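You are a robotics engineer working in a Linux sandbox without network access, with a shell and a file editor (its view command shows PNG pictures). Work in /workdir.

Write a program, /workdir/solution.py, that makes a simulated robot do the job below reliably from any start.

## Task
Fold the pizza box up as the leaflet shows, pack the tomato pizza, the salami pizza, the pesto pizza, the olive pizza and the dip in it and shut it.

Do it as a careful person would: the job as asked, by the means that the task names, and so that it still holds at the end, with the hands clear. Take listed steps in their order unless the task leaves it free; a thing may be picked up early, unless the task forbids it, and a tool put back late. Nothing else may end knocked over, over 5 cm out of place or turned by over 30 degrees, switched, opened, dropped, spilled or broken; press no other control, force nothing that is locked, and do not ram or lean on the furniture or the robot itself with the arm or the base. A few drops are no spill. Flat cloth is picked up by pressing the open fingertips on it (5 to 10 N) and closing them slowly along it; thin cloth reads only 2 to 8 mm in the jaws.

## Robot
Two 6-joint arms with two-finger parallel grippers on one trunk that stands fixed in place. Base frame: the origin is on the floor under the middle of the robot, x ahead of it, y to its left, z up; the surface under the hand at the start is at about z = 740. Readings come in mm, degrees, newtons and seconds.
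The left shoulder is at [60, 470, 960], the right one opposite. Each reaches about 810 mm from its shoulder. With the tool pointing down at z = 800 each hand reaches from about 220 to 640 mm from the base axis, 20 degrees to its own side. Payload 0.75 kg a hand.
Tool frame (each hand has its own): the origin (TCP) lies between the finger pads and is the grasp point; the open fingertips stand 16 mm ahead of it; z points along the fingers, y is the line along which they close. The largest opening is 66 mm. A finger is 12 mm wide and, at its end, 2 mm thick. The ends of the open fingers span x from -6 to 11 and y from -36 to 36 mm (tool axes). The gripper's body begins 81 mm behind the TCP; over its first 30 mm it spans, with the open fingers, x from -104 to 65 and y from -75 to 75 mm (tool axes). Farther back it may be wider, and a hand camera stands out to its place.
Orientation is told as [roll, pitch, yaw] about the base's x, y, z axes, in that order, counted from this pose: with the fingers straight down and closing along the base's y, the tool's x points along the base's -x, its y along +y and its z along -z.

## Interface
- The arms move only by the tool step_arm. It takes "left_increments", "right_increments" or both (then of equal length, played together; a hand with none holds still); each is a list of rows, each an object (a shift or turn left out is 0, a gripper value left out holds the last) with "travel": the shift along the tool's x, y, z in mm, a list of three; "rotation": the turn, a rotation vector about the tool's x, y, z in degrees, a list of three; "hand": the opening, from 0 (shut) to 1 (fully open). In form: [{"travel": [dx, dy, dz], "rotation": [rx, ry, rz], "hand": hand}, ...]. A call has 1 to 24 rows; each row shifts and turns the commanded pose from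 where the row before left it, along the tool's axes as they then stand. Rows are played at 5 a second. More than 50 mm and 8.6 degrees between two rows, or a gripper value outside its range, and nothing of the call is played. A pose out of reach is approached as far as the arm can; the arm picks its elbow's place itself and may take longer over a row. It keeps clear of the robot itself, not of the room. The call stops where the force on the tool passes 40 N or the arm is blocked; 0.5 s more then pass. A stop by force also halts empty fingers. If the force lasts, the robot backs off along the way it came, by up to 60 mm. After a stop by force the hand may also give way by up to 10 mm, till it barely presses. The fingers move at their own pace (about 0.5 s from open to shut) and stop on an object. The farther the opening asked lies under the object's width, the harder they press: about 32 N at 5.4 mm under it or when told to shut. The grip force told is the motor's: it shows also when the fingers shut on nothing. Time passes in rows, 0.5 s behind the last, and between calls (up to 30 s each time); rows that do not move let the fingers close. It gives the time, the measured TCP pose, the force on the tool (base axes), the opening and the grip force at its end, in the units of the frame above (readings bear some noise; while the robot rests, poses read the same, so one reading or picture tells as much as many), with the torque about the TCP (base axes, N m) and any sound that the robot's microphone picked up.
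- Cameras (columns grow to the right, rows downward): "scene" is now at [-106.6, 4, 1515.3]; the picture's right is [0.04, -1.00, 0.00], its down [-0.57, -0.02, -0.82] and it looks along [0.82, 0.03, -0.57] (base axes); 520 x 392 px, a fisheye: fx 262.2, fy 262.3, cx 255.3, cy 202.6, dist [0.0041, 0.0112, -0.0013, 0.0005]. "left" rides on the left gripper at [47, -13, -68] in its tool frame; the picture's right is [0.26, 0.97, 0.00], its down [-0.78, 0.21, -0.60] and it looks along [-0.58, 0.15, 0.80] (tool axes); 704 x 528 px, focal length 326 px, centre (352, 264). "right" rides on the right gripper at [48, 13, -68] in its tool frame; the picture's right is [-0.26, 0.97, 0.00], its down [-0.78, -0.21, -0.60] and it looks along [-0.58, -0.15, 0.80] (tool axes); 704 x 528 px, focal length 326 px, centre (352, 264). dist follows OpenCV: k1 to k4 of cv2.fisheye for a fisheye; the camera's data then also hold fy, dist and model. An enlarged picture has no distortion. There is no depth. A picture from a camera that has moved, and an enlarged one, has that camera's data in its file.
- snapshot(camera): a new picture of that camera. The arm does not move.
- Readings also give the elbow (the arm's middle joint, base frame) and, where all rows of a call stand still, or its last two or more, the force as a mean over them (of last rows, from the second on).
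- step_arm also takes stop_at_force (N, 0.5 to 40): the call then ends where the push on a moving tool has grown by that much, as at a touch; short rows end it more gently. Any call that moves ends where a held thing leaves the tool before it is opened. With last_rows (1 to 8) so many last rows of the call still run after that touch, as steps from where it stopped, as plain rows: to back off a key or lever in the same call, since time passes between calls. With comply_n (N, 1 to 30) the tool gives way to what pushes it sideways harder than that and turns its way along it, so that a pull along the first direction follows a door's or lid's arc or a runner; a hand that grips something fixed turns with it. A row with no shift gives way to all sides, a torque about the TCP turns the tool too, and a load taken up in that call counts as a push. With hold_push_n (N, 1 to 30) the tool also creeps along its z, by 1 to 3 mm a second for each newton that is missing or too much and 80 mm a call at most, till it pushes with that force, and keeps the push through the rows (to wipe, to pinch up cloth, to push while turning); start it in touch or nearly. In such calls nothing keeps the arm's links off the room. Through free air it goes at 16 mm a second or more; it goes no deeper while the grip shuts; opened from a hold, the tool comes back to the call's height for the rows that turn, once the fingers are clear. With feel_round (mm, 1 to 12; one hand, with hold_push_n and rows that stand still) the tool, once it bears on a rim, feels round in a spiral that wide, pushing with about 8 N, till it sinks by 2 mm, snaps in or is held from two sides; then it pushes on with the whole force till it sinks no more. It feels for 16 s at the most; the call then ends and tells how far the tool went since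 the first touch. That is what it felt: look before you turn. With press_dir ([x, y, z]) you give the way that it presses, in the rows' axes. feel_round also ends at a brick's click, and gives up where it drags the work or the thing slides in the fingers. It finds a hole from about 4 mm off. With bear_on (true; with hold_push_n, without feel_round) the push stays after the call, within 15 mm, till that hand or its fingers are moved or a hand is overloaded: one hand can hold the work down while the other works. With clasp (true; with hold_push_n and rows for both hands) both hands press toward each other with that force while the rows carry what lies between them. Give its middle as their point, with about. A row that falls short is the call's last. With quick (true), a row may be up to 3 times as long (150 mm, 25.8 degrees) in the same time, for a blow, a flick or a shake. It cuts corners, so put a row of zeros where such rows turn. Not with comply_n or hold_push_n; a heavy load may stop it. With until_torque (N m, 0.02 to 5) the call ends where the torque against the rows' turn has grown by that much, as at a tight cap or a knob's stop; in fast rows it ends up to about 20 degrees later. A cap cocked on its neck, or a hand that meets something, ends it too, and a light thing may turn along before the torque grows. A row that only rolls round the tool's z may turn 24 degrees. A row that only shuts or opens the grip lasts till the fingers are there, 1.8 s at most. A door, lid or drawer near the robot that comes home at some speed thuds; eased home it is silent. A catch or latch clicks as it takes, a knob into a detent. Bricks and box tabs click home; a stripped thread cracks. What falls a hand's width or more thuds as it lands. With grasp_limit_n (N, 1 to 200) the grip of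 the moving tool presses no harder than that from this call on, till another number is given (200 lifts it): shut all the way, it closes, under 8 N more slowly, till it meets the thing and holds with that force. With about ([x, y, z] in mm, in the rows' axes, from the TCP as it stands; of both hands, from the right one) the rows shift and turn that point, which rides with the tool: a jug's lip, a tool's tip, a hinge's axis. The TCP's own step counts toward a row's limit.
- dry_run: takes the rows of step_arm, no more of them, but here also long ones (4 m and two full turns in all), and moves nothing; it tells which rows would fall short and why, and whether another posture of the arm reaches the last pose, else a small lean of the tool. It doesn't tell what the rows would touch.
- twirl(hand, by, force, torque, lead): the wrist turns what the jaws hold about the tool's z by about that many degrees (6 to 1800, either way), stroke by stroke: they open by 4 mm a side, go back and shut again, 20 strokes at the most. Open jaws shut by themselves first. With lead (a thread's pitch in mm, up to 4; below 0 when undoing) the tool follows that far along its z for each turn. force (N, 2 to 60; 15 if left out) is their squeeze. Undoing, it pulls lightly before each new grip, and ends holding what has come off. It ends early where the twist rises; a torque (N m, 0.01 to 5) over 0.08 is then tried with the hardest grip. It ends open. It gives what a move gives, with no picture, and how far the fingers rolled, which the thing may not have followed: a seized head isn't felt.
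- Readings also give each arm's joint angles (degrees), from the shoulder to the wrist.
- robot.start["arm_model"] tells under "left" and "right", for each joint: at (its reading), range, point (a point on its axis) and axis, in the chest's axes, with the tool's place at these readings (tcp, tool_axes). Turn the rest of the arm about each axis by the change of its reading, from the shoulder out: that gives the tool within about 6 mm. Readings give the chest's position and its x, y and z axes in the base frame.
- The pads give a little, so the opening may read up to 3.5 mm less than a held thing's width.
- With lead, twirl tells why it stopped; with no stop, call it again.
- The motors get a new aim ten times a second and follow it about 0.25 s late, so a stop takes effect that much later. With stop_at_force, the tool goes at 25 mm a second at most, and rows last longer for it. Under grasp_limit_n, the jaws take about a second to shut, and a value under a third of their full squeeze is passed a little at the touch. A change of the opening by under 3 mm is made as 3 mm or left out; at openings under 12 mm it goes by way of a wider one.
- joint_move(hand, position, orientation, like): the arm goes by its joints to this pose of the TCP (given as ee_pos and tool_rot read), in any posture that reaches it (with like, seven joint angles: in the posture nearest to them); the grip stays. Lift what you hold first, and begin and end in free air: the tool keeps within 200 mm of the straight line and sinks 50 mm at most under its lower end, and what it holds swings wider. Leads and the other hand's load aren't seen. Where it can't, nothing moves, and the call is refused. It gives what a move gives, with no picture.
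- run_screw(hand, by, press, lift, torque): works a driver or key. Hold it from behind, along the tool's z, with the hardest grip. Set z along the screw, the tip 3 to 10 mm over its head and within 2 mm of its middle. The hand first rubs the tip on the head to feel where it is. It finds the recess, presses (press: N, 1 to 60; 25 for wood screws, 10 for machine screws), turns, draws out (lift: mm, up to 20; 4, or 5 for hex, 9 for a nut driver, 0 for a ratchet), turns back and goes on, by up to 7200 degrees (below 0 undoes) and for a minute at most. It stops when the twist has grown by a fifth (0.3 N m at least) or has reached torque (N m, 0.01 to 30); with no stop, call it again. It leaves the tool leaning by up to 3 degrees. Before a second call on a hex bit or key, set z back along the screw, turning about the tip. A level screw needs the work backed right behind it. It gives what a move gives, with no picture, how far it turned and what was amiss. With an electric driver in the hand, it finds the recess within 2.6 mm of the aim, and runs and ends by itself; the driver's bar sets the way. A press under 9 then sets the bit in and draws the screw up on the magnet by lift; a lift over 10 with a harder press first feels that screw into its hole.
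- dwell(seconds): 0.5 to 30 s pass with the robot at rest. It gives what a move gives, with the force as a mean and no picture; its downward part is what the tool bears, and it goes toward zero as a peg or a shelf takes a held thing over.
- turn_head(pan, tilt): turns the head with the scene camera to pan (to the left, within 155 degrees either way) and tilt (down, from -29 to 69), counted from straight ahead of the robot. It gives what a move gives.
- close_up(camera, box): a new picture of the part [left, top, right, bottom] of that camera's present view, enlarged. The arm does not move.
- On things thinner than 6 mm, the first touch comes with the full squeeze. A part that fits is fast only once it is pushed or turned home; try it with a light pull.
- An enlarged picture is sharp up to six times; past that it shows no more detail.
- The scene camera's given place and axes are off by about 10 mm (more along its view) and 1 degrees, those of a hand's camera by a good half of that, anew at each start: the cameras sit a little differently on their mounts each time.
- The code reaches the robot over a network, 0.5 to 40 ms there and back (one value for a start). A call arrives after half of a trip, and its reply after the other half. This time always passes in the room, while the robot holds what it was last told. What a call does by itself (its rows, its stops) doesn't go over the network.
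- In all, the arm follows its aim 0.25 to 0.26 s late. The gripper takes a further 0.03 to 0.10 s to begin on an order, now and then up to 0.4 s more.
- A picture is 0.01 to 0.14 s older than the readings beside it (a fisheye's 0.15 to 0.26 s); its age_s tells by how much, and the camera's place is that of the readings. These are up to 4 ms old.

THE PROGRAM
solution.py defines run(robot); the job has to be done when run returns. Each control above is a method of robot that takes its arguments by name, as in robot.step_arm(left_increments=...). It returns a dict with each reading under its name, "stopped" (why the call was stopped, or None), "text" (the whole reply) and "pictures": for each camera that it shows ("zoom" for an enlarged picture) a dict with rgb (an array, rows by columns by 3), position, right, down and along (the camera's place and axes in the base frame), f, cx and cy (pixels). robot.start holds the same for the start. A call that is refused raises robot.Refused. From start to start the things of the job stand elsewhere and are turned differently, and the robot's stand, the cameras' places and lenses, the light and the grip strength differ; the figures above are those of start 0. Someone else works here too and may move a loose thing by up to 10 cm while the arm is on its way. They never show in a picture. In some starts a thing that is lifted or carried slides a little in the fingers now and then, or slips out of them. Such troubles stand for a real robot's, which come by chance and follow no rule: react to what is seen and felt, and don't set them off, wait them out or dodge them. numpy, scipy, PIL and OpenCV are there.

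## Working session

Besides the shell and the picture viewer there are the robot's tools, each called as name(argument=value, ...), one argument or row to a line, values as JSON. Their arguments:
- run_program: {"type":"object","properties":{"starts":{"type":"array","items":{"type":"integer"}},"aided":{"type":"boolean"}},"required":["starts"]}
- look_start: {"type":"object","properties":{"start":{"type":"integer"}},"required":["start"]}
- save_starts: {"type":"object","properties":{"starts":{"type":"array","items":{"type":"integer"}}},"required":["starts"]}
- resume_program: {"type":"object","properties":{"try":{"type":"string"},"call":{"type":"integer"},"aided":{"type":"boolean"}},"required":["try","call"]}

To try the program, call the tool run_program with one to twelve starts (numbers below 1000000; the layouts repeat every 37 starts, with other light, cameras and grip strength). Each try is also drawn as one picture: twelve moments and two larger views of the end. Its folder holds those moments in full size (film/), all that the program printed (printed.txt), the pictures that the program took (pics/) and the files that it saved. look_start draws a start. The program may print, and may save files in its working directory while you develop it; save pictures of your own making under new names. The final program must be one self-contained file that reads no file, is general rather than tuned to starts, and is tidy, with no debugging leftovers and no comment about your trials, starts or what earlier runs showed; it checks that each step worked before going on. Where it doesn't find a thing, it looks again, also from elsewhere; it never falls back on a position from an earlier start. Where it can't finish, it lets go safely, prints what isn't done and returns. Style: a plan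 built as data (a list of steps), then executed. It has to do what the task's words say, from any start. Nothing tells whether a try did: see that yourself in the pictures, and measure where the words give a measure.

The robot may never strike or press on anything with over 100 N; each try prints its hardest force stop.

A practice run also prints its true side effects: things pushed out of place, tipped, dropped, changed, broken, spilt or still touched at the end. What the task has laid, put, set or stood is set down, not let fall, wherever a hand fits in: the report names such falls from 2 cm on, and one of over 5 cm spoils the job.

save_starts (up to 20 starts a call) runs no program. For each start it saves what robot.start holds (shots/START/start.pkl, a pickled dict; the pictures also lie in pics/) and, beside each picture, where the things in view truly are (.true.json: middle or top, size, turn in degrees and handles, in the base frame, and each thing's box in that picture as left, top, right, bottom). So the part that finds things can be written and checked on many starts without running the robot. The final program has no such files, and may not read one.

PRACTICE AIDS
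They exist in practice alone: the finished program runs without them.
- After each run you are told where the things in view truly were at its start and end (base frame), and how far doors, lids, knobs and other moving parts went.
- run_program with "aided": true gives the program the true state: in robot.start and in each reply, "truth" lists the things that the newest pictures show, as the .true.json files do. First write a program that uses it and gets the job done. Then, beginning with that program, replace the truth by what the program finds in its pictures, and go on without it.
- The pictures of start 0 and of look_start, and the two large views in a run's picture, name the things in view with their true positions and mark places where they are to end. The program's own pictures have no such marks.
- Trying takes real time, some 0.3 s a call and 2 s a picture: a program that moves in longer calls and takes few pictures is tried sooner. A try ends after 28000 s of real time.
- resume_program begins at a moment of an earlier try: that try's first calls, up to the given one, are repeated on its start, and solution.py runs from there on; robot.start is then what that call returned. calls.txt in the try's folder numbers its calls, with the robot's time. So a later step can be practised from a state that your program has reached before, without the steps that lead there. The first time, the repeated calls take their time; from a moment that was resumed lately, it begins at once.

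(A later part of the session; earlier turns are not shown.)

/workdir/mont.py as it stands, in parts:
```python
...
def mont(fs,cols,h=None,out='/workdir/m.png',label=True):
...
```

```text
truly, parts that move: pizza box right front ear turns from 90 (shut) to 0 (open) degrees: -0 at the start, -28.4 to 152.4 on the way, 89.6 at the end; pizza box front wall turns from 90 (shut) to 0 (open) degrees: -0 at the start, -0.6 to 90.6 on the way, 89.4 at the end; pizza box right side turns from 90 (shut) to 0 (open) degrees: 0 at the start, 0 to 148.6 on the way, 89.6 at the end; pizza box wall top turns from 90 (shut) to 0 (open) degrees: -0 at the start, -0.1 to 96.8 on the way, 86.3 at the end; pizza box inner wall turns from 90 (shut) to 0 (open) degrees: 0 at the start, 0 to 107.7 on the way, 92.8 at the end; pizza box lid turns from 90 (shut) to 0 (open) degrees: 0 at the start, -2.7 to 94.6 on the way, 94.5 at the end; pizza box back wall turns from 90 (shut) to 0 (open) degrees: -0 at the start, -0.3 to 90.5 on the way, 87.6 at the end; pizza box right lid wing turns from 90 (shut) to 0 (open) degrees: 0 at the start, -0.3 to 157.5 on the way, 93.6 at the end
The box is folded, packed and shut.

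start 29: the program ran to its end; ended at 1574 s after 963 calls; force stops 0; side effects: none; picture: runs/120_start29/film.png
truly, at the start (base frame, mm): pizza box middle [336.0, -41.0, 741.0], turned 22.0 degrees; tomato pizza middle [564.0, 34.0, 759.0], turned -92.0 degrees; pizza box inside top [335.0, -39.0, 743.0], turned 22.0 degrees; salami pizza middle [556.0, -64.0, 759.0], turned -97.0 degrees; pesto pizza middle [547.0, -161.0, 759.0], turned -93.0 degrees; olive pizza middle [539.0, -259.0, 759.0], turned -98.0 degrees; dip middle [532.0, -350.0, 763.0], turned -95.0 degrees; pizza box back wall middle [293.0, 68.0, 741.0], turned to -0.0 degrees (shut 90.0, open 0.0); pizza box right back ear middle [396.0, 109.0, 741.0], turned to 0.0 degrees (shut 90.0, open 0.0); pizza box right side middle [440.0, 1.0, 741.0], turned to 0.0 degrees (shut 90.0, open 0.0); pizza box lid middle [251.0, 171.0, 741.0], turned to 0.0 degrees (shut 90.0, open 0.0); pizza box right lid wing middle [344.0, 212.0, 741.0], turned to 0.0 degrees (shut 90.0, open 0.0); pizza box inner wall middle [400.0, -202.0, 741.0], turned to 0.0 degrees (shut 90.0, open 0.0); microphone handle middle [418.0, -557.0, 792.0], turned -90.0 degrees; pizza box wall top middle [390.0, -176.0, 741.0], turned to -0.0 degrees (shut 90.0, open 0.0); serving board middle [556.0, -156.0, 745.0], turned -95.0 degrees
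truly, at the end (base frame, mm): pizza box middle [341.0, -33.0, 741.0], turned 2.0 degrees; pizza box wall top middle [345.0, -122.0, 792.0], turned to 83.2 degrees (shut 90.0, open 0.0); pizza box front wall middle [345.0, -125.0, 767.0], turned to 89.5 degrees (shut 90.0, open 0.0); pizza box left front ear middle [288.0, -124.0, 767.0], turned to 89.6 degrees (shut 90.0, open 0.0); pizza box inner wall middle [345.0, -118.0, 768.0], turned to 95.9 degrees (shut 90.0, open 0.0); pizza box lid flap middle [345.0, -114.0, 764.0], turned to 85.2 degrees (shut 90.0, open 0.0); battery barrel middle [298.0, -547.0, 783.0], turned -90.0 degrees; microphone handle middle [418.0, -557.0, 792.0], turned -90.0 degrees; pizza box lid middle [341.0, -26.0, 788.0], turned to 94.6 degrees (shut 90.0, open 0.0); pizza box left side middle [255.0, -37.0, 767.0], turned to 89.9 degrees (shut 90.0, open 0.0); pizza box left lid wing middle [260.0, -32.0, 769.0], turned to 92.4 degrees (shut 90.0, open 0.0); serving board middle [556.0, -156.0, 745.0], turned -95.0 degrees; cell holder middle [298.0, -587.0, 753.0], turned -90.0 degrees; slim battery middle [298.0, -599.0, 769.0], turned 180.0 degrees; pizza box right side middle [428.0, -30.0, 767.0], turned to 89.6 degrees (shut 90.0, open 0.0); pizza box right lid wing middle [423.0, -25.0, 769.0], turned to 89.2 degrees (shut 90.0, open 0.0)
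truly, parts that move: pizza box back wall turns from 90 (shut) to 0 (open) degrees: -0 at the start, -0 to 90.5 on the way, 87.6 at the end; pizza box right back ear turns from 90 (shut) to 0 (open) degrees: 0 at the start, -44.3 to 153.5 on the way, 89.4 at the end; pizza box right side turns from 90 (shut) to 0 (open) degrees: 0 at the start, 0 to 150.8 on the way, 89.6 at the end; pizza box lid turns from 90 (shut) to 0 (open) degrees: 0 at the start, -1.1 to 94.6 on the way, 94.6 at the end; pizza box right lid wing turns from 90 (shut) to 0 (open) degrees: 0 at the start, 0 to 156.1 on the way, 89.2 at the end; pizza box inner wall turns from 90 (shut) to 0 (open) degrees: 0 at the start, 0 to 129.7 on the way, 95.9 at the end; pizza box wall top turns from 90 (shut) to 0 (open) degrees: -0 at the start, -0.1 to 84.9 on the way, 83.2 at the end; pizza box lid flap turns from 90 (shut) to 0 (open) degrees: 0 at the start, 0 to 106.2 on the way, 85.2 at the end
The box is folded, packed and shut.
```

```bash
cd /workdir && ls runs | tail -15 && ls runs/120_start20 && ls runs/120_start20/film && ls runs/120_start20/pics | tail -20 && cat runs/120_start20/printed.txt && cat mont.py && md5sum solution.py && wc solution.py
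```

```text
119_start111
119_start112
119_start113
119_start118
119_start86
120_start20
120_start21
120_start22
120_start23
120_start24
120_start25
120_start26
120_start27
120_start28
120_start29
calls.txt
film
film.png
pics
printed.txt
solution.py
00_0s.png
01_52s.png
02_111s.png
03_181s.png
04_280s.png
05_434s.png
06_600s.png
07_786s.png
08_971s.png
09_1197s.png
10_1476s.png
11_1751s.png
958_left.json
958_left.png
963_left.json
963_left.png
966_zoom.json
966_zoom.png
967_left.json
967_left.png
978_zoom.json
978_zoom.png
979_left.json
979_left.png
980_right.json
980_right.png
981_zoom.json
981_zoom.png
984_right.json
984_right.png
988_right.json
988_right.png
The box is folded, packed and shut.
import cv2,numpy as np,glob,sys
def mont(fs,cols,h=None,out='/workdir/m.png',label=True):
    ims=[]
    for f in fs:
        im=cv2.imread(f) if isinstance(f,str) else f
        if h: im=cv2.resize(im,(int(im.shape[1]*h/im.shape[0]),h),interpolation=cv2.INTER_AREA)
        if label and isinstance(f,str): cv2.putText(im,f.split('/')[-1][:-4],(4,14),0,0.5,(0,255,255),1)
        ims.append(im)
    H=max(i.shape[0] for i in ims);W=max(i.shape[1] for i in ims)
    rows=-(-len(ims)//cols); M=np.zeros((rows*H,cols*W,3),np.uint8)
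    for k,i in enumerate(ims): M[k//cols*H:k//cols*H+i.shape[0],k%cols*W:k%cols*W+i.shape[1]]=i
    cv2.imwrite(out,M)
if __name__=='__main__':
    cols=int(sys.argv[1]);h=int(sys.argv[2]); mont(sys.argv[3:],cols,h)
2467b6903b63e18546711ee2714aa8d4  solution.py
  2330  14905 113791 solution.py
```

View /workdir/runs/120_start20/film.png

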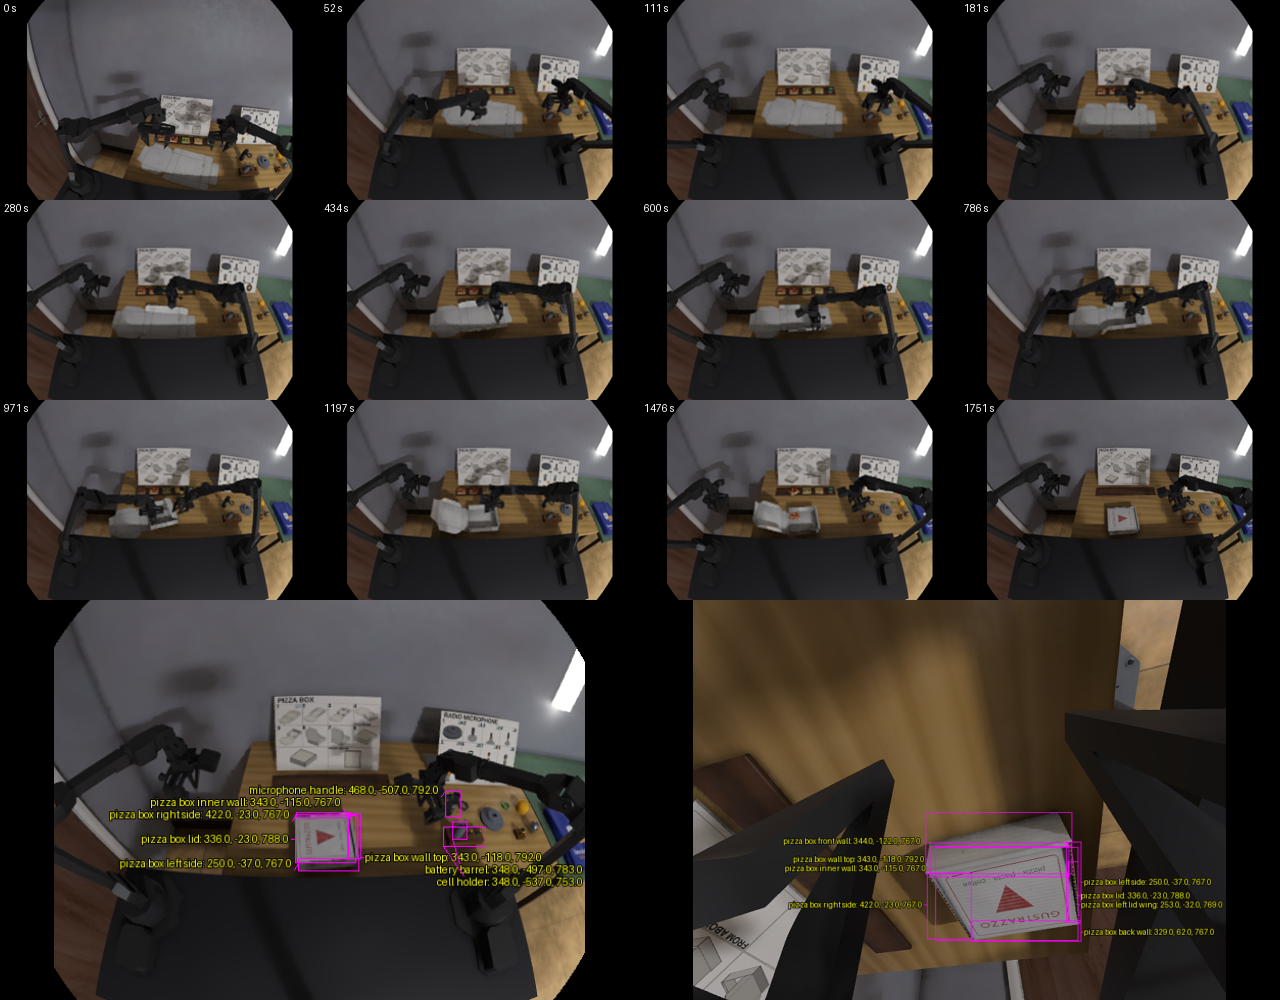

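```bash
cd /workdir && for s in 20 21 22 23 24 25 26 27 28 29; do md5sum runs/120_start$s/solution.py; ls runs/120_start$s/pics | grep zoom.png | sort -n | tail -14 | tr '\n' ' '; echo; done; tail -70 runs/120_start20/calls.txt | cut -c1-150
```

```text
2467b6903b63e18546711ee2714aa8d4  runs/120_start20/solution.py
1000_zoom.png 1003_zoom.png 1009_zoom.png 1025_zoom.png 1034_zoom.png 1037_zoom.png 1054_zoom.png 1067_zoom.png 1070_zoom.png 1088_zoom.png 1100_zoom.png 1103_zoom.png 1106_zoom.png 1132_zoom.png 
2467b6903b63e18546711ee2714aa8d4  runs/120_start21/solution.py
1086_zoom.png 1096_zoom.png 1099_zoom.png 1119_zoom.png 1122_zoom.png 1127_zoom.png 1145_zoom.png 1157_zoom.png 1160_zoom.png 1176_zoom.png 1187_zoom.png 1190_zoom.png 1193_zoom.png 1220_zoom.png 
2467b6903b63e18546711ee2714aa8d4  runs/120_start22/solution.py
1077_zoom.png 1089_zoom.png 1092_zoom.png 1107_zoom.png 1116_zoom.png 1119_zoom.png 1131_zoom.png 1134_zoom.png 1139_zoom.png 1158_zoom.png 1167_zoom.png 1170_zoom.png 1173_zoom.png 1197_zoom.png 
2467b6903b63e18546711ee2714aa8d4  runs/120_start23/solution.py
905_zoom.png 916_zoom.png 919_zoom.png 934_zoom.png 946_zoom.png 949_zoom.png 966_zoom.png 976_zoom.png 979_zoom.png 995_zoom.png 1006_zoom.png 1009_zoom.png 1012_zoom.png 1039_zoom.png 
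2467b6903b63e18546711ee2714aa8d4  runs/120_start24/solution.py
1042_zoom.png 1051_zoom.png 1054_zoom.png 1072_zoom.png 1085_zoom.png 1088_zoom.png 1102_zoom.png 1114_zoom.png 1117_zoom.png 1134_zoom.png 1147_zoom.png 1150_zoom.png 1153_zoom.png 1180_zoom.png 
2467b6903b63e18546711ee2714aa8d4  runs/120_start25/solution.py
1017_zoom.png 1031_zoom.png 1034_zoom.png 1054_zoom.png 1067_zoom.png 1070_zoom.png 1088_zoom.png 1101_zoom.png 1104_zoom.png 1123_zoom.png 1133_zoom.png 1136_zoom.png 1139_zoom.png 1164_zoom.png 
2467b6903b63e18546711ee2714aa8d4  runs/120_start26/solution.py
1016_zoom.png 1028_zoom.png 1031_zoom.png 1045_zoom.png 1057_zoom.png 1060_zoom.png 1075_zoom.png 1089_zoom.png 1092_zoom.png 1107_zoom.png 1117_zoom.png 1120_zoom.png 1123_zoom.png 1156_zoom.png 
2467b6903b63e18546711ee2714aa8d4  runs/120_start27/solution.py
938_zoom.png 954_zoom.png 957_zoom.png 971_zoom.png 982_zoom.png 985_zoom.png 1000_zoom.png 1012_zoom.png 1015_zoom.png 1029_zoom.png 1038_zoom.png 1041_zoom.png 1045_zoom.png 1073_zoom.png 
2467b6903b63e18546711ee2714aa8d4  runs/120_start28/solution.py
1083_zoom.png 1095_zoom.png 1098_zoom.png 1114_zoom.png 1128_zoom.png 1131_zoom.png 1147_zoom.png 1159_zoom.png 1162_zoom.png 1176_zoom.png 1188_zoom.png 1191_zoom.png 1194_zoom.png 1219_zoom.png 
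2467b6903b63e18546711ee2714aa8d4  runs/120_start29/solution.py
895_zoom.png 907_zoom.png 910_zoom.png 925_zoom.png 934_zoom.png 937_zoom.png 950_zoom.png 961_zoom.png 964_zoom.png 979_zoom.png 988_zoom.png 991_zoom.png 994_zoom.png 1024_zoom.png 
1000 1642.0 s step_arm
1001 1645.1 s step_arm
1002 1646.0 s step_arm
1003 1646.0 s close_up
1004 1646.1 s snapshot
1005 1646.1 s snapshot
1006 1646.7 s close_up
1007 1653.2 s step_arm
1008 1657.0 s step_arm
1009 1657.0 s snapshot
1010 1658.5 s step_arm
1011 1660.0 s step_arm
1012 1660.0 s snapshot
1013 1660.9 s step_arm
1014 1661.6 s step_arm
1015 1662.7 s step_arm
1016 1663.5 s step_arm
1017 1664.3 s step_arm
1018 1665.0 s step_arm
1019 1666.3 s step_arm
1020 1667.7 s step_arm
1021 1667.7 s snapshot
1022 1669.3 s step_arm
1023 1672.4 s step_arm
1024 1672.4 s close_up
1025 1672.6 s snapshot
1026 1675.2 s step_arm
1027 1675.9 s step_arm
1028 1676.6 s step_arm
1029 1677.3 s step_arm
1030 1678.7 s step_arm
1031 1679.8 s step_arm
1032 1681.8 s step_arm
1033 1685.0 s step_arm
1034 1688.1 s step_arm
1035 1688.8 s step_arm
1036 1688.8 s close_up
1037 1688.8 s snapshot
1038 1688.9 s snapshot
1039 1689.5 s close_up
1040 1696.8 s step_arm
1041 1701.7 s step_arm
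1042 1701.7 s close_up
1043 1704.0 s step_arm
1044 1705.2 s step_arm
1045 1705.9 s step_arm
1046 1710.6 s step_arm
1047 1715.4 s step_arm
1048 1716.5 s step_arm
1049 1717.5 s step_arm
1050 1719.2 s step_arm
1051 1720.9 s step_arm
1052 1722.2 s step_arm
1053 1723.7 s step_arm
1054 1725.2 s step_arm
1055 1726.8 s step_arm
1056 1727.5 s step_arm
1057 1729.0 s step_arm
1058 1730.6 s step_arm
1059 1733.7 s step_arm
1060 1739.2 s dwell
1061 1740.6 s step_arm
1062 1741.9 s step_arm
1063 1745.5 s step_arm
1064 1746.2 s step_arm
1065 1749.6 s step_arm
1066 1750.7 s step_arm
1067 1750.7 s close_up
1068 1750.7 s snapshot
1069 1750.8 s snapshot
```

```bash
cd /workdir && python3 - <<'E'
import glob,cv2,re
from mont import mont
A=[];B=[];C=[]
for s in range(20,30):
    d=f'runs/120_start{s}'
    z=sorted(glob.glob(d+'/pics/*_zoom.png'),key=lambda f:int(f.split('/')[-1].split('_')[0]))
    for L,f in ((A,z[-4]),(B,z[-1])):
        im=cv2.imread(f); im=cv2.resize(im,(400,int(400*im.shape[0]/im.shape[1])))
        cv2.putText(im,f'{s} '+f.split('/')[-1],(4,16),0,0.55,(0,255,255),1); L.append(im)
mont(A,4,out='/workdir/m.png'); mont(B,4,out='/workdir/m2.png')
E
```

```text
(no output)
```

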